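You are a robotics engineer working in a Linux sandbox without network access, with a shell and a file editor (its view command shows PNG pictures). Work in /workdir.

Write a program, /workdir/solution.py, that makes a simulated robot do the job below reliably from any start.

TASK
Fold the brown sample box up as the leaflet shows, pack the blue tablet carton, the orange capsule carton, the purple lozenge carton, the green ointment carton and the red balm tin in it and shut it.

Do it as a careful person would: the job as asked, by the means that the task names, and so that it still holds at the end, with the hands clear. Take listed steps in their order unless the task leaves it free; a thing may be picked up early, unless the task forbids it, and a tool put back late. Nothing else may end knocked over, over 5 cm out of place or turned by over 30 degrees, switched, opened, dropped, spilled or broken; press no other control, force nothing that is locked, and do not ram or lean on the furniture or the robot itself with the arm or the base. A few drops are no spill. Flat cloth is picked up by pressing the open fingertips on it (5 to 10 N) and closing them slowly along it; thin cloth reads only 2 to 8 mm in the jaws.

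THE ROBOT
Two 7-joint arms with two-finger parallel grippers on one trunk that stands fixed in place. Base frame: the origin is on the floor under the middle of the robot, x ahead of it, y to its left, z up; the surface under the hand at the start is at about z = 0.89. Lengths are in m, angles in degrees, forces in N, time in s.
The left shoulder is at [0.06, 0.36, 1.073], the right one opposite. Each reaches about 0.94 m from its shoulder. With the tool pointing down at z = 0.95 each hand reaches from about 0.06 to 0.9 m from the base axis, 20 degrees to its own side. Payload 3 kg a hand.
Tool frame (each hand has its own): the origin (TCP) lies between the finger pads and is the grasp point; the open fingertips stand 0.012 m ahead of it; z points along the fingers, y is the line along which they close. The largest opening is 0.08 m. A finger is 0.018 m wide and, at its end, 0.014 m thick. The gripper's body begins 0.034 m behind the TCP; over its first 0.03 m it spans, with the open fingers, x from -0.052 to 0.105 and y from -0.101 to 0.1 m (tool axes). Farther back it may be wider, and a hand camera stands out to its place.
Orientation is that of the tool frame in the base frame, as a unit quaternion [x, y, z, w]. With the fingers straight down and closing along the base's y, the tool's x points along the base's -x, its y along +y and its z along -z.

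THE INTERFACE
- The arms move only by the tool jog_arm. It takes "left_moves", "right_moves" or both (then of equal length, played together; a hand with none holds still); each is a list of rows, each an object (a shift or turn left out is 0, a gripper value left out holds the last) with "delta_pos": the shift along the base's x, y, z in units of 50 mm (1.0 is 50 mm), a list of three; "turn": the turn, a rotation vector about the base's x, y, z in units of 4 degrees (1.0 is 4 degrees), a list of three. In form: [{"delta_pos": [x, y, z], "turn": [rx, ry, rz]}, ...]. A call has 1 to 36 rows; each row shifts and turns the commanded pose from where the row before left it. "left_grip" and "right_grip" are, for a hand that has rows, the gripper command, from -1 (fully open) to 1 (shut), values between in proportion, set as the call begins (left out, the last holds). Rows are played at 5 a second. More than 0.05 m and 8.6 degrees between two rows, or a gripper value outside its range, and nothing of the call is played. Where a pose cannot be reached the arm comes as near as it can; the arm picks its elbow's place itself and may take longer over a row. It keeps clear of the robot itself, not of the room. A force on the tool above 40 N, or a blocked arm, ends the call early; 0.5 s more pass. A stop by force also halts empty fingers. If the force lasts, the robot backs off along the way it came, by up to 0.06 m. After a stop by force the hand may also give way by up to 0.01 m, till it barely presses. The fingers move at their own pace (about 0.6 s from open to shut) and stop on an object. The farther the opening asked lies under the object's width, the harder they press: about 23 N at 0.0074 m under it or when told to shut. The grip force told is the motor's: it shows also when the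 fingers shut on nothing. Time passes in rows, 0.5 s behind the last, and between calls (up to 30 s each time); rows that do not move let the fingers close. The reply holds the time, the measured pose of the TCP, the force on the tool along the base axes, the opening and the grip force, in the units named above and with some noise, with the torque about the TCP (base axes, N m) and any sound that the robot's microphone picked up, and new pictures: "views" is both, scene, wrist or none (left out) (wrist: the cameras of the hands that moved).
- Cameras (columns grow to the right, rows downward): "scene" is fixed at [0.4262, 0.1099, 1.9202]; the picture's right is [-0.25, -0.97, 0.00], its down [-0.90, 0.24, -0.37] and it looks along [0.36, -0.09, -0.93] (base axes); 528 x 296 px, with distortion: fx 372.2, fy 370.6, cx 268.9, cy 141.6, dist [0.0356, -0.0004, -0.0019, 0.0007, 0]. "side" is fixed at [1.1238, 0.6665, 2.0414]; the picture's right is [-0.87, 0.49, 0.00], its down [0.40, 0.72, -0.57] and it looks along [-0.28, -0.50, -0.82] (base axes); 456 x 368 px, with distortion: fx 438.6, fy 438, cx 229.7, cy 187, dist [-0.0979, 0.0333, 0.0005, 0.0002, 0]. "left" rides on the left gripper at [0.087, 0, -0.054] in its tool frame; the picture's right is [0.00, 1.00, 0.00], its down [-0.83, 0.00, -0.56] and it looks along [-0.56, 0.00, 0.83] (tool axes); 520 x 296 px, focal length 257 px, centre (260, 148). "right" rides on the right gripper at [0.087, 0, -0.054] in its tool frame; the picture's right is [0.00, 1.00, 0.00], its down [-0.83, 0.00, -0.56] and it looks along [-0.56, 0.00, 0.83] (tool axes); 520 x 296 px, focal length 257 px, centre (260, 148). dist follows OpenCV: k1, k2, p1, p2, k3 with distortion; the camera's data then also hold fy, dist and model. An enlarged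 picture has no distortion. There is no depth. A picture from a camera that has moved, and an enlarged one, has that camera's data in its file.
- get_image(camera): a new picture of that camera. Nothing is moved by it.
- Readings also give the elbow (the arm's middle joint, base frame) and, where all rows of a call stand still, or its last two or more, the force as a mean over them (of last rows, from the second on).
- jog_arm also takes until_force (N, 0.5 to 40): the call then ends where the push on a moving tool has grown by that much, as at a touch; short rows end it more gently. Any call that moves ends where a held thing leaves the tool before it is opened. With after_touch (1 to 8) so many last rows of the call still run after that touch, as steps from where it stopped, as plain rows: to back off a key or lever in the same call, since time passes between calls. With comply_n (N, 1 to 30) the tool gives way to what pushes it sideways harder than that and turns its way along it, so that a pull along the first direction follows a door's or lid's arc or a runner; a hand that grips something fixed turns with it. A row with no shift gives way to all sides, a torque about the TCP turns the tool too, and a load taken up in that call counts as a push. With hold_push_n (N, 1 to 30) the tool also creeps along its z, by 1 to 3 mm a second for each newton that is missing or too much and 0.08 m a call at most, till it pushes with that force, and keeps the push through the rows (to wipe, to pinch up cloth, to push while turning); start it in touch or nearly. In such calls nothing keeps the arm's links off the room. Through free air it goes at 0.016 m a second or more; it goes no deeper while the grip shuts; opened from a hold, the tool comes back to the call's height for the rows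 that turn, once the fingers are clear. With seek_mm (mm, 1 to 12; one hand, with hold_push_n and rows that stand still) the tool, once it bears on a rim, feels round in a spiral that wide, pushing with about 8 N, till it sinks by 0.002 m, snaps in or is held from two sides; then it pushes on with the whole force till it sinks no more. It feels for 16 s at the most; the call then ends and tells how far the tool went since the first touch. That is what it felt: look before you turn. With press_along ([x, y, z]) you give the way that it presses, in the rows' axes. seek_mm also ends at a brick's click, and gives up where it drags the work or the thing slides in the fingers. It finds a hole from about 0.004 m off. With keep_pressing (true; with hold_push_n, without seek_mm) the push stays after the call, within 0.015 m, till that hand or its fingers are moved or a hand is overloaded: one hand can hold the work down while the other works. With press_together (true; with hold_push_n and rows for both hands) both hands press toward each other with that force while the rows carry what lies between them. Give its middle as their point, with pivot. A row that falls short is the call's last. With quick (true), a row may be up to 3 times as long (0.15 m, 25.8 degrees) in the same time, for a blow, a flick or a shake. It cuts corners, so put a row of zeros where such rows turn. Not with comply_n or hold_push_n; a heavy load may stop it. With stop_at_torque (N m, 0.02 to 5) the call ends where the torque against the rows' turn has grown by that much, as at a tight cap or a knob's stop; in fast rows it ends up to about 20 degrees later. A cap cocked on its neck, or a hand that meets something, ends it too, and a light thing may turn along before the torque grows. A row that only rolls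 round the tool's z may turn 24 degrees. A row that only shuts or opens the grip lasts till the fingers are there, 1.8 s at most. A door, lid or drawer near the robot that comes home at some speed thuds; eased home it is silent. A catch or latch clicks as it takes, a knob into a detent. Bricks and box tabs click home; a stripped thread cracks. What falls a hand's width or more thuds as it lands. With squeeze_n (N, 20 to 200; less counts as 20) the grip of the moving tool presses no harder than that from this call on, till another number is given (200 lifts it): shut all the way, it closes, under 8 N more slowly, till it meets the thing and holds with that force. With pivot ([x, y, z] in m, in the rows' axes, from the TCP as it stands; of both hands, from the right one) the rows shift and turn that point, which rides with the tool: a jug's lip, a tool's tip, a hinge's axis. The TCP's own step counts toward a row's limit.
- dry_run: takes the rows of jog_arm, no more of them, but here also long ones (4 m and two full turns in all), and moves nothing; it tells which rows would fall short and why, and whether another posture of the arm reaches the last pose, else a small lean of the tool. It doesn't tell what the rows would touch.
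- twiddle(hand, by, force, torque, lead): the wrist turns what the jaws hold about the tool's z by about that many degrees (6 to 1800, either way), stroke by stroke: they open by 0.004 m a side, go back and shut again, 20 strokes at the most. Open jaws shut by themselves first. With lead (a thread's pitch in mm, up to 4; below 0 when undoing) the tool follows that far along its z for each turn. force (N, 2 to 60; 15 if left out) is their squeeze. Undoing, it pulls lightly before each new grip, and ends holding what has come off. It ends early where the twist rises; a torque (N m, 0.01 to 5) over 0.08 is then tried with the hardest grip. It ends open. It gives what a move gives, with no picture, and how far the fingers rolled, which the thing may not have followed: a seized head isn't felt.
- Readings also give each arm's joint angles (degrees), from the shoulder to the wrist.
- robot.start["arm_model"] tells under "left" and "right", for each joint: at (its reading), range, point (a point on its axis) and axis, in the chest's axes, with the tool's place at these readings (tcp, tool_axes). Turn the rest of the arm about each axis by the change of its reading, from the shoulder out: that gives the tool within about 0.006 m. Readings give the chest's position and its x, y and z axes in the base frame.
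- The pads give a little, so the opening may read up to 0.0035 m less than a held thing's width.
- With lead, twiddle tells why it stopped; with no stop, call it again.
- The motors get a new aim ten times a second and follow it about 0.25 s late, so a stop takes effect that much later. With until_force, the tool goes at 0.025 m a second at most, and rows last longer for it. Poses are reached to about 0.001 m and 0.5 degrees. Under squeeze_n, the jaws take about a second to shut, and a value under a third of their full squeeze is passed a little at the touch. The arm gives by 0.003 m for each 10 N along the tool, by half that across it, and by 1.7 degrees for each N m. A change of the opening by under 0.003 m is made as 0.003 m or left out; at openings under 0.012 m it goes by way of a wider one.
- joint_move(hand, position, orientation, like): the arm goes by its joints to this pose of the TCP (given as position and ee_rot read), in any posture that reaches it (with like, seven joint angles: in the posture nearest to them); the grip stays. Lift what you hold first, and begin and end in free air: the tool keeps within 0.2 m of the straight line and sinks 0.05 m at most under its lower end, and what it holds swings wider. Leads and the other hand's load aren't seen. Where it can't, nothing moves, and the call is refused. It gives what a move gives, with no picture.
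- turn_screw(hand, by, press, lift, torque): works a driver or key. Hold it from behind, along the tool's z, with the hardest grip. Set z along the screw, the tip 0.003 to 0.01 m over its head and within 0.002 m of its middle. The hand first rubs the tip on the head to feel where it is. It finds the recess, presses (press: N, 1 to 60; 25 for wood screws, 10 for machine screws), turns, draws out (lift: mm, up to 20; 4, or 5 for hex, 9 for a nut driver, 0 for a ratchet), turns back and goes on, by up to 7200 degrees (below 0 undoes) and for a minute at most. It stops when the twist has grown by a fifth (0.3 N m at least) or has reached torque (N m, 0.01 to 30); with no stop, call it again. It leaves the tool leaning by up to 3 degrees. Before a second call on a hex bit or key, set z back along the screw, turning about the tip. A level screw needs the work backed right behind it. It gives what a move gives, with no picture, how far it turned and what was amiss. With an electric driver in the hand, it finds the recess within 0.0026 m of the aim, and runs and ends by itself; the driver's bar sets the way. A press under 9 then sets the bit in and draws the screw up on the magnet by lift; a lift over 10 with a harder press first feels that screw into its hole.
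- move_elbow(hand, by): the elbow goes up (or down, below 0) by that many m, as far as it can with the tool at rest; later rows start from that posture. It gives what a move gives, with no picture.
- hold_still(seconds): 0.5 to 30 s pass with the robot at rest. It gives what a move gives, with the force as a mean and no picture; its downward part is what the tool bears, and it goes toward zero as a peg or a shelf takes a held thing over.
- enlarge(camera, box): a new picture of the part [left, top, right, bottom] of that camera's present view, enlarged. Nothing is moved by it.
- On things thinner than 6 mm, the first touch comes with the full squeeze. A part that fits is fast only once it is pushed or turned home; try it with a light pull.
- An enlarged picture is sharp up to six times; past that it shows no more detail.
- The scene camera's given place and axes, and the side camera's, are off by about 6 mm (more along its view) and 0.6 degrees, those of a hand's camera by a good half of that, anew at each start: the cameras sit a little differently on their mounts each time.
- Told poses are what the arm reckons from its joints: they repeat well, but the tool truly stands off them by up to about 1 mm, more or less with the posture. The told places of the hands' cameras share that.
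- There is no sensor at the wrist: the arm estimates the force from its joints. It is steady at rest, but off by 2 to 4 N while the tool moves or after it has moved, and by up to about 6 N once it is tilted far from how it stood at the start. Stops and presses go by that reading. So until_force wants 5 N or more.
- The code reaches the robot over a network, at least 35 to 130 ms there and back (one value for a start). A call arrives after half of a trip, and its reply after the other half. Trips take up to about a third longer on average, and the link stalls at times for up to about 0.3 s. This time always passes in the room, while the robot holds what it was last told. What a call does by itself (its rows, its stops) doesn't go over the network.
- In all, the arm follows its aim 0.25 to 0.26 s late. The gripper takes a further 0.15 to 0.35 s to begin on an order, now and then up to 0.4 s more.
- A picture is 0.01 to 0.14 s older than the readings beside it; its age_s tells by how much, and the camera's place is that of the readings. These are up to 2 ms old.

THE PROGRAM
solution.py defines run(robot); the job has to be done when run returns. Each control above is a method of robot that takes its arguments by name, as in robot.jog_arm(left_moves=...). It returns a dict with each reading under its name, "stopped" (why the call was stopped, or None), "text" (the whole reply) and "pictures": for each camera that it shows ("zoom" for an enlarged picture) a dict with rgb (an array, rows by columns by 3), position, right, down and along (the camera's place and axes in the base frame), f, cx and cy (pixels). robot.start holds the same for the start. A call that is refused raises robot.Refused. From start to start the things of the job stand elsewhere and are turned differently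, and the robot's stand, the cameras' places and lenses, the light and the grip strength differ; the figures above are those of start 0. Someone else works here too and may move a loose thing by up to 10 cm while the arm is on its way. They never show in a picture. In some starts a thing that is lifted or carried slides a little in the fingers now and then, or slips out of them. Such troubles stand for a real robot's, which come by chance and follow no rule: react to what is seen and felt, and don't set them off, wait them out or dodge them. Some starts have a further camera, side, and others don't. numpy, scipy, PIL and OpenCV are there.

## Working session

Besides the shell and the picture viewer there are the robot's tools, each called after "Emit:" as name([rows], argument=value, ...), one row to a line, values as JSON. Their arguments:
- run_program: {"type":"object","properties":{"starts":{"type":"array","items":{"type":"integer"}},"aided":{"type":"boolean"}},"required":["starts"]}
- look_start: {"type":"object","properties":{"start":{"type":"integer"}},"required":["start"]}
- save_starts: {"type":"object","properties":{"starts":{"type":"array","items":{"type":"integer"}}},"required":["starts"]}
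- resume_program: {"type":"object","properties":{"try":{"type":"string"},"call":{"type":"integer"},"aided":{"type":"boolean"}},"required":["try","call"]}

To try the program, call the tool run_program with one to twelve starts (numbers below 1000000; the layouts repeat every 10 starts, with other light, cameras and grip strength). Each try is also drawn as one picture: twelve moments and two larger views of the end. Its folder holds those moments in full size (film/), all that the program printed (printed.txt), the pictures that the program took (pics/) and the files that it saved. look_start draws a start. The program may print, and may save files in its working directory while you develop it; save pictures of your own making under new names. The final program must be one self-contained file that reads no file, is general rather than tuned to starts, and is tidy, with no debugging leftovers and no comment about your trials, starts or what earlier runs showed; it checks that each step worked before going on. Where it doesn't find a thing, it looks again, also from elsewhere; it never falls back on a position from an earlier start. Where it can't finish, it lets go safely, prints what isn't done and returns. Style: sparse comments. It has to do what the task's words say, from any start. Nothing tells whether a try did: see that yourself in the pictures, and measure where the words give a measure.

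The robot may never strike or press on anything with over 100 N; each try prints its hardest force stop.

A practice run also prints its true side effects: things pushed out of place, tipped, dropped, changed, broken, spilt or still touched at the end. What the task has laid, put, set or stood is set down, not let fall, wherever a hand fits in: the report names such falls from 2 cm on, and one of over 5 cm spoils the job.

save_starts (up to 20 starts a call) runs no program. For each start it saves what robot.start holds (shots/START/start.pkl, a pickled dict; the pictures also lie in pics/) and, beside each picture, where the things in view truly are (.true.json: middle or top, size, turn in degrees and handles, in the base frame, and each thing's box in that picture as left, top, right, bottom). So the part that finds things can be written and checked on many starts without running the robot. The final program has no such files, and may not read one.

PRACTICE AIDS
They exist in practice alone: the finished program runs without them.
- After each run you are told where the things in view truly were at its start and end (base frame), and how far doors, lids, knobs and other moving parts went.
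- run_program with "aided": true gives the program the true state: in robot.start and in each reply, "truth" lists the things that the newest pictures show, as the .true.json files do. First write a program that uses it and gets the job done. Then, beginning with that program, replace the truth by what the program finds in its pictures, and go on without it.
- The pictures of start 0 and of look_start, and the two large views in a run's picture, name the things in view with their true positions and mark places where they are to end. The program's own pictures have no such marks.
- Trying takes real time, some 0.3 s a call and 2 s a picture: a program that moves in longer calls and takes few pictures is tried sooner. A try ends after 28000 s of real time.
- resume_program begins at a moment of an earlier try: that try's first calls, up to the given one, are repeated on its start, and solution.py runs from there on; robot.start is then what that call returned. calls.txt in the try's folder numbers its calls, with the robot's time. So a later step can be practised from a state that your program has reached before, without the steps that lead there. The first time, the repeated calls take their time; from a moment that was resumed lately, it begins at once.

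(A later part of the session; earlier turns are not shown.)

Emit:
run_program(starts=[40,41,42,43,44,45,46,47], aided=true)

```text
start 40: the program ran to its end; ended at 943 s after 411 calls; force stops 0; side effects: none; picture: runs/051_start40/film.png
truly, at the start (base frame, m): brown sample box middle [0.694, -0.035, 0.891], turned 12.0 degrees; blue tablet carton middle [0.653, -0.338, 0.903], turned -91.0 degrees; brown sample box inside top [0.693, -0.034, 0.893], turned 12.0 degrees; orange capsule carton middle [0.728, -0.34, 0.903], turned -91.0 degrees; purple lozenge carton middle [0.944, 0.301, 0.903], turned -166.0 degrees; green ointment carton middle [0.965, 0.219, 0.904], turned -166.0 degrees; red balm tin middle [0.803, -0.342, 0.903], turned -91.0 degrees; brown sample box left front ear middle [0.597, -0.158, 0.891], turned to -0.0 degrees (shut 90.0, open 0.0); brown sample box left lid wing middle [0.546, 0.131, 0.891], turned to 0.0 degrees (shut 90.0, open 0.0); steel sample tray middle [0.728, -0.34, 0.896], turned -91.0 degrees; brown sample box lid flap middle [0.635, 0.237, 0.891], turned to 0.0 degrees (shut 90.0, open 0.0); brown sample box lid middle [0.654, 0.151, 0.891], turned to -0.0 degrees (shut 90.0, open 0.0); brown sample box inner wall middle [0.725, -0.183, 0.891], turned to -0.0 degrees (shut 90.0, open 0.0); brown sample box left back ear middle [0.556, 0.034, 0.891], turned to 0.0 degrees (shut 90.0, open 0.0); brown sample box wall top middle [0.72, -0.157, 0.891], turned to -0.0 degrees (shut 90.0, open 0.0); brown sample box left side middle [0.576, -0.061, 0.891], turned to 0.0 degrees (shut 90.0, open 0.0)
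truly, at the end (base frame, m): brown sample box middle [0.62, 0.041, 0.891], turned 0.0 degrees; blue tablet carton middle [0.555, 0.072, 0.902], turned -90.0 degrees; brown sample box inside top [0.62, 0.043, 0.893], turned 0.0 degrees; orange capsule carton middle [0.682, 0.075, 0.902], turned -91.0 degrees; purple lozenge carton middle [0.641, 0.074, 0.902], turned -91.0 degrees; green ointment carton middle [0.729, 0.43, 0.9], turned 180.0 degrees; red balm tin middle [0.803, -0.342, 0.903], turned -91.0 degrees; brown sample box lid flap middle [0.621, 0.243, 1.043], turned to 44.7 degrees (shut 90.0, open 0.0); brown sample box wall top middle [0.62, -0.03, 0.939], turned to 88.7 degrees (shut 90.0, open 0.0); brown sample box lid middle [0.621, 0.198, 0.972], turned to 9.0 degrees (shut 90.0, open 0.0); brown sample box front wall middle [0.62, -0.033, 0.915], turned to 89.4 degrees (shut 90.0, open 0.0); brown sample box right lid wing middle [0.713, 0.186, 0.986], turned to 89.5 degrees (shut 90.0, open 0.0); brown sample box left lid wing middle [0.529, 0.187, 0.987], turned to 91.9 degrees (shut 90.0, open 0.0); brown sample box inner wall middle [0.62, -0.026, 0.916], turned to 90.4 degrees (shut 90.0, open 0.0); brown sample box left front ear middle [0.552, -0.03, 0.915], turned to 89.6 degrees (shut 90.0, open 0.0); brown sample box right front ear middle [0.688, -0.03, 0.915], turned to 89.6 degrees (shut 90.0, open 0.0)
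truly, parts that move: brown sample box left front ear turns from 90 (shut) to 0 (open) degrees: -0 at the start, -10 to 143.2 on the way, 89.6 at the end; brown sample box left lid wing turns from 90 (shut) to 0 (open) degrees: 0 at the start, 0 to 154.1 on the way, 91.9 at the end; brown sample box lid flap turns from 90 (shut) to 0 (open) degrees: 0 at the start, 0 to 78.8 on the way, 44.7 at the end; brown sample box lid turns from 90 (shut) to 0 (open) degrees: -0 at the start, -0.2 to 22.8 on the way, 9 at the end; brown sample box inner wall turns from 90 (shut) to 0 (open) degrees: -0 at the start, -0 to 108.9 on the way, 90.4 at the end; brown sample box left back ear turns from 90 (shut) to 0 (open) degrees: 0 at the start, -10.3 to 144.9 on the way, 86.2 at the end; brown sample box wall top turns from 90 (shut) to 0 (open) degrees: -0 at the start, -0.4 to 97.9 on the way, 88.7 at the end; brown sample box left side turns from 90 (shut) to 0 (open) degrees: 0 at the start, 0 to 140.9 on the way, 89.2 at the end
Trying again: stopped in row 15 (right hand): the held thing left the tool; the commanded pose is now the measured one
Trying again: the purple lozenge carton is not between the fingers
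Stopped: it did not work in 2 tries. Not done: packing, shutting the lid.

start 41: the program ran to its end; ended at 954 s after 406 calls; force stops 0; side effects: none; picture: runs/051_start41/film.png
truly, at the start (base frame, m): brown sample box middle [0.668, 0.011, 0.891], turned 13.0 degrees; blue tablet carton middle [0.707, -0.325, 0.903], turned -88.0 degrees; brown sample box inside top [0.668, 0.013, 0.893], turned 13.0 degrees; orange capsule carton middle [0.782, -0.322, 0.903], turned -88.0 degrees; purple lozenge carton middle [0.915, 0.278, 0.903], turned -165.0 degrees; green ointment carton middle [0.937, 0.196, 0.904], turned -165.0 degrees; red balm tin middle [0.857, -0.319, 0.903], turned -88.0 degrees; brown sample box left front ear middle [0.574, -0.113, 0.891], turned to -0.0 degrees (shut 90.0, open 0.0); brown sample box left lid wing middle [0.518, 0.175, 0.891], turned to 0.0 degrees (shut 90.0, open 0.0); brown sample box inner wall middle [0.702, -0.136, 0.891], turned to -0.0 degrees (shut 90.0, open 0.0); brown sample box left back ear middle [0.53, 0.079, 0.891], turned to 0.0 degrees (shut 90.0, open 0.0); brown sample box lid middle [0.626, 0.197, 0.891], turned to -0.0 degrees (shut 90.0, open 0.0); brown sample box lid flap middle [0.606, 0.283, 0.891], turned to 0.0 degrees (shut 90.0, open 0.0); brown sample box wall top middle [0.696, -0.11, 0.891], turned to -0.0 degrees (shut 90.0, open 0.0); brown sample box left side middle [0.551, -0.016, 0.891], turned to 0.0 degrees (shut 90.0, open 0.0); brown sample box front wall middle [0.69, -0.084, 0.891], turned to -0.0 degrees (shut 90.0, open 0.0)
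truly, at the end (base frame, m): brown sample box middle [0.62, 0.039, 0.891], turned 0.0 degrees; blue tablet carton middle [0.556, 0.069, 0.902], turned -91.0 degrees; brown sample box inside top [0.62, 0.04, 0.893], turned 0.0 degrees; orange capsule carton middle [0.682, 0.068, 0.902], turned -91.0 degrees; purple lozenge carton middle [0.639, 0.073, 0.902], turned -90.0 degrees; green ointment carton middle [0.598, 0.047, 0.903], turned -90.0 degrees; red balm tin middle [0.857, -0.319, 0.903], turned -88.0 degrees; brown sample box lid flap middle [0.621, 0.239, 1.042], turned to 53.7 degrees (shut 90.0, open 0.0); brown sample box wall top middle [0.62, -0.033, 0.939], turned to 87.8 degrees (shut 90.0, open 0.0); brown sample box lid middle [0.621, 0.196, 0.972], turned to 7.2 degrees (shut 90.0, open 0.0); brown sample box front wall middle [0.62, -0.036, 0.915], turned to 89.4 degrees (shut 90.0, open 0.0); brown sample box left lid wing middle [0.529, 0.185, 0.987], turned to 91.0 degrees (shut 90.0, open 0.0); brown sample box right lid wing middle [0.713, 0.184, 0.987], turned to 91.0 degrees (shut 90.0, open 0.0); brown sample box inner wall middle [0.62, -0.029, 0.916], turned to 91.4 degrees (shut 90.0, open 0.0); brown sample box left front ear middle [0.552, -0.032, 0.915], turned to 89.6 degrees (shut 90.0, open 0.0); brown sample box right front ear middle [0.687, -0.033, 0.915], turned to 89.6 degrees (shut 90.0, open 0.0)
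truly, parts that move: brown sample box left front ear turns from 90 (shut) to 0 (open) degrees: -0 at the start, -9.1 to 142.6 on the way, 89.6 at the end; brown sample box left lid wing turns from 90 (shut) to 0 (open) degrees: 0 at the start, 0 to 152.7 on the way, 91 at the end; brown sample box inner wall turns from 90 (shut) to 0 (open) degrees: -0 at the start, -0 to 109.2 on the way, 91.4 at the end; brown sample box left back ear turns from 90 (shut) to 0 (open) degrees: 0 at the start, -9.3 to 143.8 on the way, 85.5 at the end; brown sample box lid turns from 90 (shut) to 0 (open) degrees: -0 at the start, -0.2 to 19.6 on the way, 7.2 at the end; brown sample box lid flap turns from 90 (shut) to 0 (open) degrees: 0 at the start, 0 to 93.9 on the way, 53.7 at the end; brown sample box wall top turns from 90 (shut) to 0 (open) degrees: -0 at the start, -0.3 to 98.1 on the way, 87.8 at the end; brown sample box left side turns from 90 (shut) to 0 (open) degrees: 0 at the start, 0 to 140.5 on the way, 89.2 at the end
Trying again: the orange capsule carton is not between the fingers
Trying again: the red balm tin is out of reach
Trying again: the red balm tin is out of reach
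Stopped: it did not work in 2 tries. Not done: packing, shutting the lid.

start 42: the program ran to its end; ended at 526 s after 224 calls; force stops 0; side effects: none; picture: runs/051_start42/film.png
truly, at the start (base frame, m): brown sample box middle [0.689, -0.02, 0.891], turned 12.0 degrees; blue tablet carton middle [0.602, -0.33, 0.903], turned -80.0 degrees; brown sample box inside top [0.689, -0.019, 0.893], turned 12.0 degrees; orange capsule carton middle [0.676, -0.317, 0.903], turned -80.0 degrees; purple lozenge carton middle [0.91, 0.277, 0.903], turned -166.0 degrees; green ointment carton middle [0.931, 0.194, 0.904], turned -166.0 degrees; red balm tin middle [0.75, -0.305, 0.903], turned -80.0 degrees; brown sample box left lid wing middle [0.543, 0.147, 0.891], turned to 0.0 degrees (shut 90.0, open 0.0); brown sample box left back ear middle [0.552, 0.051, 0.891], turned to 0.0 degrees (shut 90.0, open 0.0); brown sample box lid middle [0.651, 0.166, 0.891], turned to -0.0 degrees (shut 90.0, open 0.0); brown sample box back wall middle [0.67, 0.076, 0.891], turned to -0.0 degrees (shut 90.0, open 0.0); brown sample box lid flap middle [0.633, 0.252, 0.891], turned to 0.0 degrees (shut 90.0, open 0.0); brown sample box left side middle [0.571, -0.044, 0.891], turned to 0.0 degrees (shut 90.0, open 0.0); brown sample box left front ear middle [0.592, -0.142, 0.891], turned to -0.0 degrees (shut 90.0, open 0.0); steel sample tray middle [0.676, -0.317, 0.896], turned -80.0 degrees; brown sample box right lid wing middle [0.758, 0.191, 0.891], turned to 0.0 degrees (shut 90.0, open 0.0)
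truly, at the end (base frame, m): brown sample box middle [0.624, -0.08, 0.892], turned 0.0 degrees; blue tablet carton middle [0.602, -0.33, 0.903], turned -80.0 degrees; brown sample box inside top [0.624, -0.078, 0.893], turned 0.0 degrees; orange capsule carton middle [0.676, -0.317, 0.903], turned -80.0 degrees; purple lozenge carton middle [0.741, 0.522, 0.899], turned 179.0 degrees; green ointment carton middle [0.741, 0.431, 0.9], turned -180.0 degrees; red balm tin middle [0.75, -0.305, 0.903], turned -80.0 degrees; brown sample box wall top middle [0.624, -0.151, 0.939], turned to 88.4 degrees (shut 90.0, open 0.0); steel sample tray middle [0.676, -0.317, 0.896], turned -80.0 degrees; brown sample box lid flap middle [0.622, 0.199, 0.892], turned to 0.1 degrees (shut 90.0, open 0.0); brown sample box front wall middle [0.625, -0.154, 0.915], turned to 89.4 degrees (shut 90.0, open 0.0); brown sample box inner wall middle [0.624, -0.147, 0.916], turned to 90.7 degrees (shut 90.0, open 0.0); brown sample box right front ear middle [0.692, -0.15, 0.915], turned to 89.6 degrees (shut 90.0, open 0.0); brown sample box left front ear middle [0.557, -0.151, 0.915], turned to 89.6 degrees (shut 90.0, open 0.0); brown sample box lid middle [0.623, 0.111, 0.891], turned to 0.0 degrees (shut 90.0, open 0.0); brown sample box left lid wing middle [0.513, 0.113, 0.892], turned to 0.3 degrees (shut 90.0, open 0.0)
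truly, parts that move: brown sample box left lid wing turns from 90 (shut) to 0 (open) degrees: 0 at the start, 0 to 0.3 on the way, 0.3 at the end; brown sample box left back ear turns from 90 (shut) to 0 (open) degrees: 0 at the start, -6.8 to 141.7 on the way, 84 at the end; brown sample box lid turns from 90 (shut) to 0 (open) degrees: -0 at the start, -0 to 1.7 on the way, 0 at the end; brown sample box back wall turns from 90 (shut) to 0 (open) degrees: -0 at the start, -2.2 to 8.3 on the way, -0 at the end; brown sample box lid flap turns from 90 (shut) to 0 (open) degrees: 0 at the start, 0 to 0.1 on the way, 0.1 at the end; brown sample box left side turns from 90 (shut) to 0 (open) degrees: 0 at the start, 0 to 139.2 on the way, 89.7 at the end; brown sample box left front ear turns from 90 (shut) to 0 (open) degrees: -0 at the start, -6.7 to 144.2 on the way, 89.6 at the end; brown sample box right lid wing turns from 90 (shut) to 0 (open) degrees: 0 at the start, 0 to 0.2 on the way, 0.2 at the end
Trying again: the box is out of reach
Trying again: the box is out of reach
Stopped: it did not work in 2 tries. Not done: the lid's flap and wings, the back wall, packing, shutting the lid.

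start 43: the program ran to its end; ended at 186 s after 91 calls; force stops 0; side effects: none; picture: runs/051_start43/film.png
truly, at the start (base frame, m): brown sample box middle [0.645, -0.008, 0.891], turned -19.0 degrees; blue tablet carton middle [0.614, -0.298, 0.903], turned -106.0 degrees; brown sample box inside top [0.646, -0.006, 0.893], turned -19.0 degrees; orange capsule carton middle [0.686, -0.318, 0.903], turned -106.0 degrees; purple lozenge carton middle [0.925, 0.254, 0.903], turned -158.0 degrees; green ointment carton middle [0.957, 0.175, 0.904], turned -158.0 degrees; red balm tin middle [0.758, -0.338, 0.903], turned -106.0 degrees; brown sample box inner wall middle [0.597, -0.151, 0.891], turned to -0.0 degrees (shut 90.0, open 0.0); brown sample box wall top middle [0.605, -0.126, 0.891], turned to -0.0 degrees (shut 90.0, open 0.0); steel sample tray middle [0.686, -0.318, 0.896], turned -106.0 degrees; brown sample box left back ear middle [0.563, 0.123, 0.891], turned to 0.0 degrees (shut 90.0, open 0.0); brown sample box front wall middle [0.614, -0.1, 0.891], turned to -0.0 degrees (shut 90.0, open 0.0); brown sample box left lid wing middle [0.603, 0.211, 0.891], turned to 0.0 degrees (shut 90.0, open 0.0); brown sample box right front ear middle [0.727, -0.141, 0.891], turned to -0.0 degrees (shut 90.0, open 0.0); brown sample box left side middle [0.531, 0.031, 0.891], turned to 0.0 degrees (shut 90.0, open 0.0); brown sample box left front ear middle [0.499, -0.064, 0.891], turned to -0.0 degrees (shut 90.0, open 0.0)
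truly, at the end (base frame, m): brown sample box middle [0.645, -0.007, 0.892], turned -18.0 degrees; blue tablet carton middle [0.614, -0.298, 0.903], turned -106.0 degrees; brown sample box inside top [0.646, -0.005, 0.893], turned -18.0 degrees; orange capsule carton middle [0.686, -0.318, 0.903], turned -106.0 degrees; purple lozenge carton middle [0.741, 0.519, 0.899], turned 180.0 degrees; green ointment carton middle [0.739, 0.43, 0.9], turned 179.0 degrees; red balm tin middle [0.758, -0.338, 0.903], turned -106.0 degrees; brown sample box lid flap middle [0.73, 0.258, 0.892], turned to -0.0 degrees (shut 90.0, open 0.0); brown sample box inner wall middle [0.599, -0.151, 0.892], turned to 0.0 degrees (shut 90.0, open 0.0); brown sample box wall top middle [0.607, -0.126, 0.892], turned to -0.0 degrees (shut 90.0, open 0.0); brown sample box left front ear middle [0.501, -0.066, 0.892], turned to 0.0 degrees (shut 90.0, open 0.0); brown sample box front wall middle [0.615, -0.1, 0.892], turned to 0.1 degrees (shut 90.0, open 0.0); brown sample box lid middle [0.703, 0.174, 0.892], turned to 0.1 degrees (shut 90.0, open 0.0); brown sample box left lid wing middle [0.6, 0.21, 0.892], turned to 0.0 degrees (shut 90.0, open 0.0); brown sample box right lid wing middle [0.809, 0.143, 0.892], turned to 0.2 degrees (shut 90.0, open 0.0); steel sample tray middle [0.933, 0.236, 0.896], turned -158.0 degrees
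truly, parts that move: brown sample box inner wall turns from 90 (shut) to 0 (open) degrees: -0 at the start, -0 to -0 on the way, 0 at the end; brown sample box wall top turns from 90 (shut) to 0 (open) degrees: -0 at the start, -0 to -0 on the way, -0 at the end; brown sample box left back ear turns from 90 (shut) to 0 (open) degrees: 0 at the start, 0 to 0.8 on the way, 0.8 at the end; brown sample box front wall turns from 90 (shut) to 0 (open) degrees: -0 at the start, -0 to 0.1 on the way, 0.1 at the end; brown sample box left lid wing turns from 90 (shut) to 0 (open) degrees: 0 at the start, 0 to 0 on the way, 0 at the end; brown sample box right front ear turns from 90 (shut) to 0 (open) degrees: -0 at the start, -0 to -0 on the way, -0 at the end; brown sample box left side turns from 90 (shut) to 0 (open) degrees: 0 at the start, -0.1 to 9.1 on the way, -0 at the end; brown sample box left front ear turns from 90 (shut) to 0 (open) degrees: -0 at the start, -0 to -0 on the way, 0 at the end
Stopped: it did not work in 2 tries. Not done: the side walls, the ears, the front wall, the lid's flap and wings, the back wall, packing, shutting the lid.

start 44: the program ran to its end; ended at 1029 s after 444 calls; force stops 0; side effects: none; picture: runs/051_start44/film.png
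truly, at the start (base frame, m): brown sample box middle [0.714, -0.027, 0.891], turned 11.0 degrees; blue tablet carton middle [0.614, -0.345, 0.903], turned -86.0 degrees; brown sample box inside top [0.714, -0.025, 0.893], turned 11.0 degrees; orange capsule carton middle [0.689, -0.34, 0.903], turned -86.0 degrees; purple lozenge carton middle [0.937, 0.291, 0.903], turned -156.0 degrees; green ointment carton middle [0.971, 0.213, 0.904], turned -156.0 degrees; red balm tin middle [0.764, -0.335, 0.903], turned -86.0 degrees; brown sample box left front ear middle [0.614, -0.147, 0.891], turned to -0.0 degrees (shut 90.0, open 0.0); brown sample box left lid wing middle [0.57, 0.143, 0.891], turned to 0.0 degrees (shut 90.0, open 0.0); brown sample box left back ear middle [0.578, 0.047, 0.891], turned to 0.0 degrees (shut 90.0, open 0.0); steel sample tray middle [0.689, -0.34, 0.896], turned -86.0 degrees; brown sample box left side middle [0.596, -0.049, 0.891], turned to 0.0 degrees (shut 90.0, open 0.0); brown sample box lid middle [0.679, 0.16, 0.891], turned to -0.0 degrees (shut 90.0, open 0.0); brown sample box lid flap middle [0.662, 0.247, 0.891], turned to 0.0 degrees (shut 90.0, open 0.0); brown sample box inner wall middle [0.742, -0.175, 0.891], turned to -0.0 degrees (shut 90.0, open 0.0); brown sample box wall top middle [0.737, -0.149, 0.891], turned to -0.0 degrees (shut 90.0, open 0.0)
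truly, at the end (base frame, m): brown sample box middle [0.62, 0.035, 0.891], turned -1.0 degrees; blue tablet carton middle [0.556, 0.067, 0.902], turned -90.0 degrees; brown sample box inside top [0.62, 0.037, 0.893], turned -1.0 degrees; orange capsule carton middle [0.682, 0.064, 0.902], turned -91.0 degrees; purple lozenge carton middle [0.641, 0.068, 0.902], turned -91.0 degrees; green ointment carton middle [0.598, 0.045, 0.903], turned -91.0 degrees; red balm tin middle [0.677, -0.017, 0.916], turned -11.0 degrees; brown sample box lid flap middle [0.622, 0.242, 1.04], turned to 43.1 degrees (shut 90.0, open 0.0); brown sample box wall top middle [0.619, -0.036, 0.939], turned to 87.4 degrees (shut 90.0, open 0.0); brown sample box lid middle [0.621, 0.194, 0.971], turned to 7.3 degrees (shut 90.0, open 0.0); brown sample box front wall middle [0.619, -0.039, 0.915], turned to 89.4 degrees (shut 90.0, open 0.0); brown sample box inner wall middle [0.619, -0.032, 0.916], turned to 91.7 degrees (shut 90.0, open 0.0); brown sample box left lid wing middle [0.53, 0.184, 0.985], turned to 91.8 degrees (shut 90.0, open 0.0); brown sample box right lid wing middle [0.713, 0.182, 0.985], turned to 90.5 degrees (shut 90.0, open 0.0); brown sample box right front ear middle [0.686, -0.036, 0.915], turned to 89.6 degrees (shut 90.0, open 0.0); brown sample box left front ear middle [0.551, -0.035, 0.915], turned to 89.6 degrees (shut 90.0, open 0.0)
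truly, parts that move: brown sample box left front ear turns from 90 (shut) to 0 (open) degrees: -0 at the start, -7 to 143.5 on the way, 89.6 at the end; brown sample box left lid wing turns from 90 (shut) to 0 (open) degrees: 0 at the start, 0 to 154.1 on the way, 91.8 at the end; brown sample box left back ear turns from 90 (shut) to 0 (open) degrees: 0 at the start, -7.3 to 143.4 on the way, 85.6 at the end; brown sample box left side turns from 90 (shut) to 0 (open) degrees: 0 at the start, 0 to 139.5 on the way, 89.6 at the end; brown sample box lid turns from 90 (shut) to 0 (open) degrees: -0 at the start, -0.2 to 20.1 on the way, 7.3 at the end; brown sample box lid flap turns from 90 (shut) to 0 (open) degrees: 0 at the start, 0 to 76.3 on the way, 43.1 at the end; brown sample box inner wall turns from 90 (shut) to 0 (open) degrees: -0 at the start, -0 to 109.1 on the way, 91.7 at the end; brown sample box wall top turns from 90 (shut) to 0 (open) degrees: -0 at the start, -0.3 to 98.1 on the way, 87.4 at the end
Trying again: the box is out of reach
Trying again: the purple lozenge carton is not between the fingers
Trying again: stopped in row 12 (right hand): the held thing left the tool; the commanded pose is now the measured one
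Stopped: it did not work in 2 tries. Not done: packing, shutting the lid.

start 45: the program ran to its end; ended at 101 s after 46 calls; force stops 0; side effects: none; picture: runs/051_start45/film.png
truly, at the start (base frame, m): brown sample box middle [0.671, -0.022, 0.891], turned 12.0 degrees; blue tablet carton middle [0.62, -0.293, 0.903], turned -108.0 degrees; brown sample box inside top [0.67, -0.02, 0.893], turned 12.0 degrees; orange capsule carton middle [0.691, -0.316, 0.903], turned -108.0 degrees; purple lozenge carton middle [0.917, 0.295, 0.903], turned -171.0 degrees; green ointment carton middle [0.93, 0.211, 0.904], turned -171.0 degrees; red balm tin middle [0.763, -0.339, 0.903], turned -108.0 degrees; brown sample box lid flap middle [0.615, 0.251, 0.891], turned to 0.0 degrees (shut 90.0, open 0.0); steel sample tray middle [0.691, -0.316, 0.896], turned -108.0 degrees; brown sample box lid middle [0.633, 0.164, 0.891], turned to -0.0 degrees (shut 90.0, open 0.0); brown sample box right lid wing middle [0.74, 0.189, 0.891], turned to 0.0 degrees (shut 90.0, open 0.0); brown sample box left lid wing middle [0.524, 0.145, 0.891], turned to 0.0 degrees (shut 90.0, open 0.0); brown sample box back wall middle [0.651, 0.074, 0.891], turned to -0.0 degrees (shut 90.0, open 0.0); brown sample box right back ear middle [0.769, 0.097, 0.891], turned to 0.0 degrees (shut 90.0, open 0.0); brown sample box left front ear middle [0.573, -0.144, 0.891], turned to -0.0 degrees (shut 90.0, open 0.0); brown sample box inner wall middle [0.701, -0.17, 0.891], turned to -0.0 degrees (shut 90.0, open 0.0)
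truly, at the end (base frame, m): brown sample box middle [0.671, -0.022, 0.891], turned 12.0 degrees; blue tablet carton middle [0.62, -0.293, 0.903], turned -108.0 degrees; brown sample box inside top [0.67, -0.02, 0.893], turned 12.0 degrees; orange capsule carton middle [0.691, -0.316, 0.903], turned -108.0 degrees; purple lozenge carton middle [0.741, 0.519, 0.899], turned 179.0 degrees; green ointment carton middle [0.93, 0.211, 0.904], turned -171.0 degrees; red balm tin middle [0.763, -0.339, 0.903], turned -108.0 degrees; brown sample box right lid wing middle [0.74, 0.189, 0.891], turned to 0.0 degrees (shut 90.0, open 0.0); steel sample tray middle [0.691, -0.316, 0.896], turned -108.0 degrees; brown sample box right back ear middle [0.769, 0.097, 0.891], turned to 0.0 degrees (shut 90.0, open 0.0); steel sample tray middle [0.92, 0.275, 0.896], turned -171.0 degrees; brown sample box lid middle [0.633, 0.164, 0.891], turned to -0.0 degrees (shut 90.0, open 0.0); brown sample box lid flap middle [0.615, 0.251, 0.891], turned to 0.0 degrees (shut 90.0, open 0.0); brown sample box left front ear middle [0.573, -0.144, 0.891], turned to -0.0 degrees (shut 90.0, open 0.0); brown sample box back wall middle [0.651, 0.074, 0.891], turned to -0.0 degrees (shut 90.0, open 0.0); brown sample box inner wall middle [0.701, -0.17, 0.891], turned to -0.0 degrees (shut 90.0, open 0.0)
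truly, parts that move: brown sample box lid flap turns from 90 (shut) to 0 (open) degrees: 0 at the start, 0 to 0 on the way, 0 at the end; brown sample box lid turns from 90 (shut) to 0 (open) degrees: -0 at the start, -0 to -0 on the way, -0 at the end; brown sample box right lid wing turns from 90 (shut) to 0 (open) degrees: 0 at the start, 0 to 0 on the way, 0 at the end; brown sample box left lid wing turns from 90 (shut) to 0 (open) degrees: 0 at the start, 0 to 0 on the way, 0 at the end; brown sample box back wall turns from 90 (shut) to 0 (open) degrees: -0 at the start, -0 to -0 on the way, -0 at the end; brown sample box right back ear turns from 90 (shut) to 0 (open) degrees: 0 at the start, 0 to 0 on the way, 0 at the end; brown sample box left front ear turns from 90 (shut) to 0 (open) degrees: -0 at the start, -0 to -0 on the way, -0 at the end; brown sample box inner wall turns from 90 (shut) to 0 (open) degrees: -0 at the start, -0 to -0 on the way, -0 at the end
Trying again: the green ointment carton is not where it seems to be
Trying again: the green ointment carton is not where it seems to be
Stopped: the green ointment carton could not be brought near. Not done: finding the things, the side walls, the ears, the front wall, the lid's flap and wings, the back wall, packing, shutting the lid.

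start 46: the program ran to its end; ended at 84 s after 42 calls; force stops 0; side effects: none; picture: runs/051_start46/film.png
truly, at the start (base frame, m): brown sample box middle [0.678, 0.004, 0.891], turned 18.0 degrees; blue tablet carton middle [0.608, -0.305, 0.903], turned -108.0 degrees; brown sample box inside top [0.678, 0.006, 0.893], turned 18.0 degrees; orange capsule carton middle [0.679, -0.329, 0.903], turned -108.0 degrees; purple lozenge carton middle [0.937, 0.244, 0.903], turned 171.0 degrees; green ointment carton middle [0.924, 0.16, 0.904], turned 171.0 degrees; red balm tin middle [0.75, -0.353, 0.903], turned -108.0 degrees; brown sample box lid middle [0.621, 0.186, 0.891], turned to -0.0 degrees (shut 90.0, open 0.0); brown sample box back wall middle [0.649, 0.098, 0.891], turned to -0.0 degrees (shut 90.0, open 0.0); brown sample box right lid wing middle [0.725, 0.222, 0.891], turned to 0.0 degrees (shut 90.0, open 0.0); brown sample box left front ear middle [0.594, -0.127, 0.891], turned to -0.0 degrees (shut 90.0, open 0.0); brown sample box left lid wing middle [0.515, 0.155, 0.891], turned to 0.0 degrees (shut 90.0, open 0.0); brown sample box lid flap middle [0.595, 0.27, 0.891], turned to 0.0 degrees (shut 90.0, open 0.0); brown sample box right back ear middle [0.764, 0.133, 0.891], turned to 0.0 degrees (shut 90.0, open 0.0); brown sample box left back ear middle [0.535, 0.061, 0.891], turned to 0.0 degrees (shut 90.0, open 0.0); steel sample tray middle [0.679, -0.329, 0.896], turned -108.0 degrees
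truly, at the end (base frame, m): brown sample box middle [0.678, 0.004, 0.891], turned 18.0 degrees; blue tablet carton middle [0.608, -0.305, 0.903], turned -108.0 degrees; brown sample box inside top [0.678, 0.006, 0.893], turned 18.0 degrees; orange capsule carton middle [0.679, -0.329, 0.903], turned -108.0 degrees; purple lozenge carton middle [0.742, 0.52, 0.899], turned 180.0 degrees; green ointment carton middle [0.743, 0.429, 0.9], turned 180.0 degrees; red balm tin middle [0.75, -0.353, 0.903], turned -108.0 degrees; brown sample box lid flap middle [0.595, 0.27, 0.891], turned to 0.0 degrees (shut 90.0, open 0.0); brown sample box right lid wing middle [0.725, 0.222, 0.891], turned to 0.0 degrees (shut 90.0, open 0.0); steel sample tray middle [0.679, -0.329, 0.896], turned -108.0 degrees; brown sample box lid middle [0.621, 0.186, 0.891], turned to -0.0 degrees (shut 90.0, open 0.0); brown sample box left front ear middle [0.594, -0.127, 0.891], turned to -0.0 degrees (shut 90.0, open 0.0); brown sample box inner wall middle [0.724, -0.14, 0.891], turned to -0.0 degrees (shut 90.0, open 0.0); brown sample box right back ear middle [0.764, 0.133, 0.891], turned to 0.0 degrees (shut 90.0, open 0.0); brown sample box wall top middle [0.716, -0.115, 0.891], turned to -0.0 degrees (shut 90.0, open 0.0); brown sample box left lid wing middle [0.515, 0.155, 0.891], turned to 0.0 degrees (shut 90.0, open 0.0)
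truly, parts that move: brown sample box lid turns from 90 (shut) to 0 (open) degrees: -0 at the start, -0 to -0 on the way, -0 at the end; brown sample box back wall turns from 90 (shut) to 0 (open) degrees: -0 at the start, -0 to -0 on the way, -0 at the end; brown sample box right lid wing turns from 90 (shut) to 0 (open) degrees: 0 at the start, 0 to 0 on the way, 0 at the end; brown sample box left front ear turns from 90 (shut) to 0 (open) degrees: -0 at the start, -0 to -0 on the way, -0 at the end; brown sample box left lid wing turns from 90 (shut) to 0 (open) degrees: 0 at the start, 0 to 0 on the way, 0 at the end; brown sample box lid flap turns from 90 (shut) to 0 (open) degrees: 0 at the start, 0 to 0 on the way, 0 at the end; brown sample box right back ear turns from 90 (shut) to 0 (open) degrees: 0 at the start, 0 to 0 on the way, 0 at the end; brown sample box left back ear turns from 90 (shut) to 0 (open) degrees: 0 at the start, 0 to 0 on the way, 0 at the end
Trying again: the green ointment carton is not between the fingers
Stopped: the green ointment carton could not be brought near. Not done: finding the things, the side walls, the ears, the front wall, the lid's flap and wings, the back wall, packing, shutting the lid.

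start 47: the program ran to its end; ended at 180 s after 89 calls; force stops 0; side effects: none; picture: runs/051_start47/film.png
truly, at the start (base frame, m): brown sample box middle [0.67, -0.04, 0.891], turned -13.0 degrees; blue tablet carton middle [0.643, -0.347, 0.903], turned -79.0 degrees; brown sample box inside top [0.671, -0.038, 0.893], turned -13.0 degrees; orange capsule carton middle [0.716, -0.332, 0.903], turned -79.0 degrees; purple lozenge carton middle [0.979, 0.235, 0.903], turned 159.0 degrees; green ointment carton middle [0.948, 0.156, 0.904], turned 159.0 degrees; red balm tin middle [0.79, -0.318, 0.903], turned -79.0 degrees; brown sample box left lid wing middle [0.608, 0.174, 0.891], turned to 0.0 degrees (shut 90.0, open 0.0); brown sample box left back ear middle [0.576, 0.083, 0.891], turned to 0.0 degrees (shut 90.0, open 0.0); brown sample box lid middle [0.714, 0.145, 0.891], turned to -0.0 degrees (shut 90.0, open 0.0); brown sample box lid flap middle [0.735, 0.231, 0.891], turned to 0.0 degrees (shut 90.0, open 0.0); brown sample box left front ear middle [0.531, -0.109, 0.891], turned to -0.0 degrees (shut 90.0, open 0.0); brown sample box back wall middle [0.693, 0.055, 0.891], turned to -0.0 degrees (shut 90.0, open 0.0); brown sample box inner wall middle [0.635, -0.187, 0.891], turned to -0.0 degrees (shut 90.0, open 0.0); brown sample box wall top middle [0.642, -0.161, 0.891], turned to -0.0 degrees (shut 90.0, open 0.0); brown sample box left side middle [0.553, -0.012, 0.891], turned to 0.0 degrees (shut 90.0, open 0.0)
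truly, at the end (base frame, m): brown sample box middle [0.672, -0.039, 0.892], turned -12.0 degrees; blue tablet carton middle [0.643, -0.347, 0.903], turned -79.0 degrees; brown sample box inside top [0.673, -0.037, 0.893], turned -12.0 degrees; orange capsule carton middle [0.716, -0.332, 0.903], turned -79.0 degrees; purple lozenge carton middle [0.74, 0.52, 0.899], turned 180.0 degrees; green ointment carton middle [0.739, 0.431, 0.9], turned 179.0 degrees; red balm tin middle [0.79, -0.318, 0.903], turned -79.0 degrees; brown sample box lid flap middle [0.729, 0.234, 0.892], turned to -0.0 degrees (shut 90.0, open 0.0); brown sample box inner wall middle [0.642, -0.187, 0.892], turned to -0.0 degrees (shut 90.0, open 0.0); brown sample box wall top middle [0.647, -0.161, 0.892], turned to -0.0 degrees (shut 90.0, open 0.0); brown sample box left front ear middle [0.535, -0.112, 0.892], turned to 0.0 degrees (shut 90.0, open 0.0); brown sample box front wall middle [0.653, -0.134, 0.892], turned to 0.0 degrees (shut 90.0, open 0.0); brown sample box lid middle [0.711, 0.148, 0.892], turned to 0.0 degrees (shut 90.0, open 0.0); brown sample box right lid wing middle [0.819, 0.128, 0.892], turned to 0.1 degrees (shut 90.0, open 0.0); brown sample box left lid wing middle [0.604, 0.173, 0.892], turned to 0.0 degrees (shut 90.0, open 0.0); steel sample tray middle [0.716, -0.332, 0.896], turned -79.0 degrees
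truly, parts that move: brown sample box left lid wing turns from 90 (shut) to 0 (open) degrees: 0 at the start, 0 to 0 on the way, 0 at the end; brown sample box left back ear turns from 90 (shut) to 0 (open) degrees: 0 at the start, 0 to 0.8 on the way, 0.7 at the end; brown sample box lid turns from 90 (shut) to 0 (open) degrees: -0 at the start, -0 to 0.7 on the way, 0 at the end; brown sample box lid flap turns from 90 (shut) to 0 (open) degrees: 0 at the start, 0 to 0 on the way, -0 at the end; brown sample box left front ear turns from 90 (shut) to 0 (open) degrees: -0 at the start, -0 to -0 on the way, 0 at the end; brown sample box back wall turns from 90 (shut) to 0 (open) degrees: -0 at the start, -0.1 to 0.8 on the way, -0 at the end; brown sample box inner wall turns from 90 (shut) to 0 (open) degrees: -0 at the start, -0 to -0 on the way, -0 at the end; brown sample box wall top turns from 90 (shut) to 0 (open) degrees: -0 at the start, -0 to -0 on the way, -0 at the end
Stopped: it did not work in 2 tries. Not done: the side walls, the ears, the front wall, the lid's flap and wings, the back wall, packing, shutting the lid.
```

```bash
cd /workdir; ls -la --time-style=full-iso runs/051_*/{calls.txt,solution.py,log.txt} | awk '{print $7,$9}'; cut -c1-230 runs/051_start45/log.txt
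```

```text
00:00:00.000000000 runs/051_start40/calls.txt
12:33:10.271218786 runs/051_start40/log.txt
12:07:13.969858079 runs/051_start40/solution.py
00:00:00.000000000 runs/051_start41/calls.txt
12:33:05.752400515 runs/051_start41/log.txt
12:08:19.479241724 runs/051_start41/solution.py
00:00:00.000000000 runs/051_start42/calls.txt
12:23:47.300316061 runs/051_start42/log.txt
12:08:10.904733825 runs/051_start42/solution.py
00:00:00.000000000 runs/051_start43/calls.txt
12:13:37.460293771 runs/051_start43/log.txt
12:08:22.716023311 runs/051_start43/solution.py
00:00:00.000000000 runs/051_start44/calls.txt
12:34:12.484402608 runs/051_start44/log.txt
12:08:17.298863544 runs/051_start44/solution.py
00:00:00.000000000 runs/051_start45/calls.txt
12:10:18.952417263 runs/051_start45/log.txt
12:07:13.792279749 runs/051_start45/solution.py
00:00:00.000000000 runs/051_start46/calls.txt
12:09:53.724285594 runs/051_start46/log.txt
12:07:16.951603401 runs/051_start46/solution.py
00:00:00.000000000 runs/051_start47/calls.txt
12:12:46.028291892 runs/051_start47/log.txt
12:07:16.564084734 runs/051_start47/solution.py
1 t=5 look:582<calibrate:600 | L [  0.3 313.1 224.5] F[ 0 -1 -2] o80.0 g0 | R [  -0.5 -187.9  224.4] F[-1  0  0] o80.0 g0
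2 t=0 look:582<calibrate:600 PIC left  BOX [ -9. -22.] 12 blu[ -60 -293   13]-108 ora[  11 -316   13]-108 pur[237 295  13]-171 gre[250 211  14]-171 red[  83 -339   13]-108
3 t=0 look:582<calibrate:600 PIC right  BOX [ -9. -22.] 12 blu[ -60 -293   13]-108 ora[  11 -316   13]-108 pur[237 295  13]-171 gre[250 211  14]-171 red[  83 -339   13]-108
   settle 0.92
LOOK [ 0.672  -0.0231] 11.3 true at (array([-0.8,  1.2]), np.float64(0.7)) 
4 t=10 calibrate:603<lay_out:1106 | L [-20.9 230.7 158.2] F[2 1 0] o80.0 g0 | R [ -19.9 -109.4  157.7] F[0 0 1] o80.0 g0
5 t=0 calibrate:603<lay_out:1106 PIC left  BOX [-0.8  1.2] 1 blu[-104 -254   13]-108 ora[ -39 -291   13]-108 pur[303 264  13]-171 gre[299 179  14]-171 red[  27 -328   13]-108
6 t=0 calibrate:603<lay_out:1106 PIC right  BOX [-0.8  1.2] 1 blu[-104 -254   13]-108 ora[ -39 -291   13]-108 pur[303 264  13]-171 gre[299 179  14]-171 red[  27 -328   13]-108
CAL [(array([1.05 , 1.006, 0.944]), array([ 0.  ,  2.39,  0.92,  0.28,  0.5 , -0.58])), (array([1.062, 1.004, 0.936]), array([-0.35, -0.2 , -1.72, -0.01, -0.09,  0.16]))]
LOOK [ 0.6699 -0.0232] 11.6 true at (array([1.3, 1. ]), np.float64(0.4)) 
   SIGHT blue False False False []
7 t=13 find:636<lay_out:1110 | R [-136.8 -274.5  223. ] F[0 0 0] o80.0 g0
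8 t=0 find:636<lay_out:1110 PIC right  BOX [1.3 1. ] 0 blu[-103 -254   13]-108 ora[ -38 -291   13]-108 pur[306 262  13]-171 gre[302 177  14]-171 red[  27 -328   13]-108
   SIGHT blue True (array([ 0.619, -0.293]), -108, 4.0) ('true at', array([-0.8,  1. ]), 0) [0.57, 0.73, 0.82, 0.91, 0.22, 0.7, 0.82, 0.89]
   SIGHT orange True (array([ 0.69 , -0.317]), -108, 4.0) ('true at', array([-0.9,  1.1]), 0) [0.36, 0.75, 0.53, 0.91]
   SIGHT red True (array([ 0.765, -0.34 ]), -90, 4.0) ('true at', array([-1.1, -1.9]), -18) [1.07, 0.71]
   SIGHT purple False False False []
9 t=16 find:636<lay_out:1110 | L [159.6 216.  222.6] F[ 0  0 -2] o80.0 g0
10 t=0 find:636<lay_out:1110 PIC left  BOX [1.3 1. ] 0 blu[-103 -254   13]-108 ora[ -38 -291   13]-108 pur[306 262  13]-171 gre[302 177  14]-171 red[  27 -328   13]-108
   SIGHT purple True (array([0.914, 0.294]), 9, 4.0) ('true at', array([3.3, 0.4]), 0) [0.31, 0.75, 0.66, 0.69, 0.22, 0.64, 0.38, 0.76]
   SIGHT green True (array([0.927, 0.21 ]), 9, 4.0) ('true at', array([3. , 0.1]), 0) [0.51, 0.77, 0.75, 0.8, 0.29, -0.01, 0.34, -0.01]
11 t=23 hover:1061<bring_near:1100 | L [261.5 263.9  85. ] F[-1  0  0] o54.0 g0
12 t=0 hover:1062<bring_near:1100 PIC left  BOX [1.3 1. ] 0 blu[-103 -254   13]-108 ora[ -38 -291   13]-108 pur[306 262  13]-171 gre[302 177  14]-171 red[  27 -328   13]-108
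   SIGHT purple True (array([0.916, 0.297]), 9, 4.0) ('true at', array([ 0.9, -1.7]), 0) [0.65, 0.89, 0.65, 0.89, 0.41, 0.62, 0.41, 0.62]
13 t=26 take:1073<bring_near:1101 | L [276.9 264.5  39.8] F[1 0 0] o54.0 g0
14 t=27 take:1074<bring_near:1101 | L [282.9 264.6  15.6] F[0 0 2] o54.0 g0
15 t=29 take:1075<bring_near:1101 | L [282.8 264.8  15.7] F[ 0 -1  1] o37.4 g21
16 t=30 take:1077<bring_near:1101 | L [279.4 264.7  40.4] F[-3  0 -1] o37.4 g23
17 t=34 carry:1084<bring_near:1102 | L [155.9 521.9  16.1] F[ 1 -1 -2] o37.4 g21
18 t=36 set_down:1093<bring_near:1103 | L [156.2 521.8  11.6] F[ 1 -1  0] o37.4 g22
19 t=38 set_down:1094<bring_near:1103 | L [156.2 521.9  11.5] F[1 0 0] o43.4 g0
20 t=39 set_down:1096<bring_near:1103 | L [156.  521.7  38.6] F[ 2 -1 -1] o43.4 g0
21 t=42 hover:1061<bring_near:1100 | L [244.7 178.8  82.4] F[0 2 0] o43.4 g0
22 t=0 hover:1062<bring_near:1100 PIC left  BOX [1.3 1. ] 0 blu[-103 -254   13]-108 ora[ -38 -291   13]-108 pur[179 517   9]179 gre[302 177  14]-171 red[  27 -328   13]-108
   SIGHT green False False False []
23 t=48 find:636<hover:1063 | L [157.8 206.2 222.1] F[1 1 1] o80.0 g0
24 t=0 find:636<hover:1063 PIC left  BOX [1.3 1. ] 0 blu[-103 -254   13]-108 ora[ -38 -291   13]-108 pur[179 517   9]179 gre[302 177  14]-171 red[  27 -328   13]-108
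   SIGHT green True (array([0.927, 0.211]), 9, 4.0) ('true at', array([ 3.4, -0.1]), 0) [0.58, 0.77, 0.75, 0.81, 0.23, -0.01, 0.19, 0.0]
25 t=56 hover:1061<bring_near:1100 | L [244.6 178.7  82. ] F[ 1  0 -2] o43.0 g0
26 t=0 hover:1062<bring_near:1100 PIC left  BOX [1.3 1. ] 0 blu[-103 -254   13]-108 ora[ -38 -291   13]-108 pur[179 517   9]179 gre[302 177  14]-171 red[  27 -328   13]-108
   SIGHT green False False False []
27 t=62 find:636<hover:1063 | L [157.2 206.3 222.9] F[ 2  0 -2] o80.0 g0
28 t=0 find:636<hover:1063 PIC left  BOX [1.3 1. ] 0 blu[-103 -254   13]-108 ora[ -38 -291   13]-108 pur[179 517   9]179 gre[302 177  14]-171 red[  27 -328   13]-108
   SIGHT green True (array([0.927, 0.21 ]), 9, 4.0) ('true at', array([3.2, 0.2]), 0) [0.58, 0.77, 0.71, 0.81, 0.27, -0.03, 0.2, 0.03]
##### Trying again: the green ointment carton is not where it seems to be
29 t=64 back_off:648<lay_out:1119 | L [157.2 206.2 224.8] F[ 2 -1 -2] o80.0 g0
30 t=65 back_off:648<lay_out:1119 | R [-136.5 -274.6  225. ] F[1 0 0] o80.0 g0
31 t=66 find:636<lay_out:1120 | L [157.4 206.  222.6] F[ 3 -1 -2] o80.0 g0
32 t=0 find:636<lay_out:1120 PIC left  BOX [1.3 1. ] 0 blu[-103 -254   13]-108 ora[ -38 -291   13]-108 pur[179 517   9]179 gre[302 177  14]-171 red[  27 -328   13]-108
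   SIGHT green True (array([0.927, 0.211]), 9, 4.0) ('true at', array([3.1, 0. ]), 0) [0.58, 0.73, 0.71, 0.79]
33 t=73 hover:1061<bring_near:1100 | L [243.8 178.6  83.2] F[ 1  3 -2] o43.0 g0
34 t=0 hover:1062<bring_near:1100 PIC left  BOX [1.3 1. ] 0 blu[-103 -254   13]-108 ora[ -38 -291   13]-108 pur[179 517   9]179 gre[302 177  14]-171 red[  27 -328   13]-108
   SIGHT green False False False []
35 t=79 find:636<hover:1063 | L [157.7 205.4 221.9] F[ 2  2 -2] o80.0 g0
36 t=0 find:636<hover:1063 PIC left  BOX [1.3 1. ] 0 blu[-103 -254   13]-108 ora[ -38 -291   13]-108 pur[179 517   9]179 gre[302 177  14]-171 red[  27 -328   13]-108
   SIGHT green True (array([0.927, 0.21 ]), 9, 4.0) ('true at', array([3.2, 0. ]), 0) [0.59, 0.82, 0.72, 0.84, 0.21, -0.01, 0.28, 0.03]
37 t=86 hover:1061<bring_near:1100 | L [245.  181.2  81.9] F[1 1 0] o43.0 g0
38 t=0 hover:1062<bring_near:1100 PIC left  BOX [1.3 1. ] 0 blu[-103 -254   13]-108 ora[ -38 -291   13]-108 pur[179 517   9]179 gre[302 177  14]-171 red[  27 -328   13]-108
   SIGHT green False False False []
39 t=92 find:636<hover:1063 | L [157.2 206.2 222.5] F[ 1  1 -4] o80.0 g0
40 t=0 find:636<hover:1063 PIC left  BOX [1.3 1. ] 0 blu[-103 -254   13]-108 ora[ -38 -291   13]-108 pur[179 517   9]179 gre[302 177  14]-171 red[  27 -328   13]-108
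   SIGHT green True (array([0.927, 0.211]), 9, 4.0) ('true at', array([ 2.8, -0.1]), 0) [0.57, 0.74, 0.72, 0.77, 0.17, 0.0, 0.24, 0.05]
##### Trying again: the green ointment carton is not where it seems to be
41 t=95 back_off:648<lay_out:1119 | L [157.2 206.2 224.2] F[ 0  2 -3] o80.0 g0
42 t=96 back_off:648<lay_out:1119 | R [-136.6 -274.4  227.2] F[0 0 0] o80.0 g0
43 t=97 find:636<lay_out:1120 | L [157.  206.1 222.6] F[ 2  1 -1] o80.0 g0
44 t=0 find:636<lay_out:1120 PIC left  BOX [1.3 1. ] 0 blu[-103 -254   13]-108 ora[ -38 -291   13]-108 pur[179 517   9]179 gre[302 177  14]-171 red[  27 -328   13]-108
   SIGHT green True (array([0.927, 0.211]), 9, 4.0) ('true at', array([ 3. , -0.2]), 0) [0.55, 0.78, 0.71, 0.78, 0.29, -0.04, 0.33, 0.06]
45 t=99 back_off:648<run:1191 | L [157.2 206.1 224.7] F[ 2  0 -3] o80.0 g0
46 t=101 back_off:648<run:1191 | R [-136.6 -274.5  229.2] F[-1 -1  0] o80.0 g0
##### Stopped: the green ointment carton could not be brought near. Not done: finding the things, the side walls, the ears, the front wall, the lid's flap and wings, the back wall, packing, shutting the lid.
```

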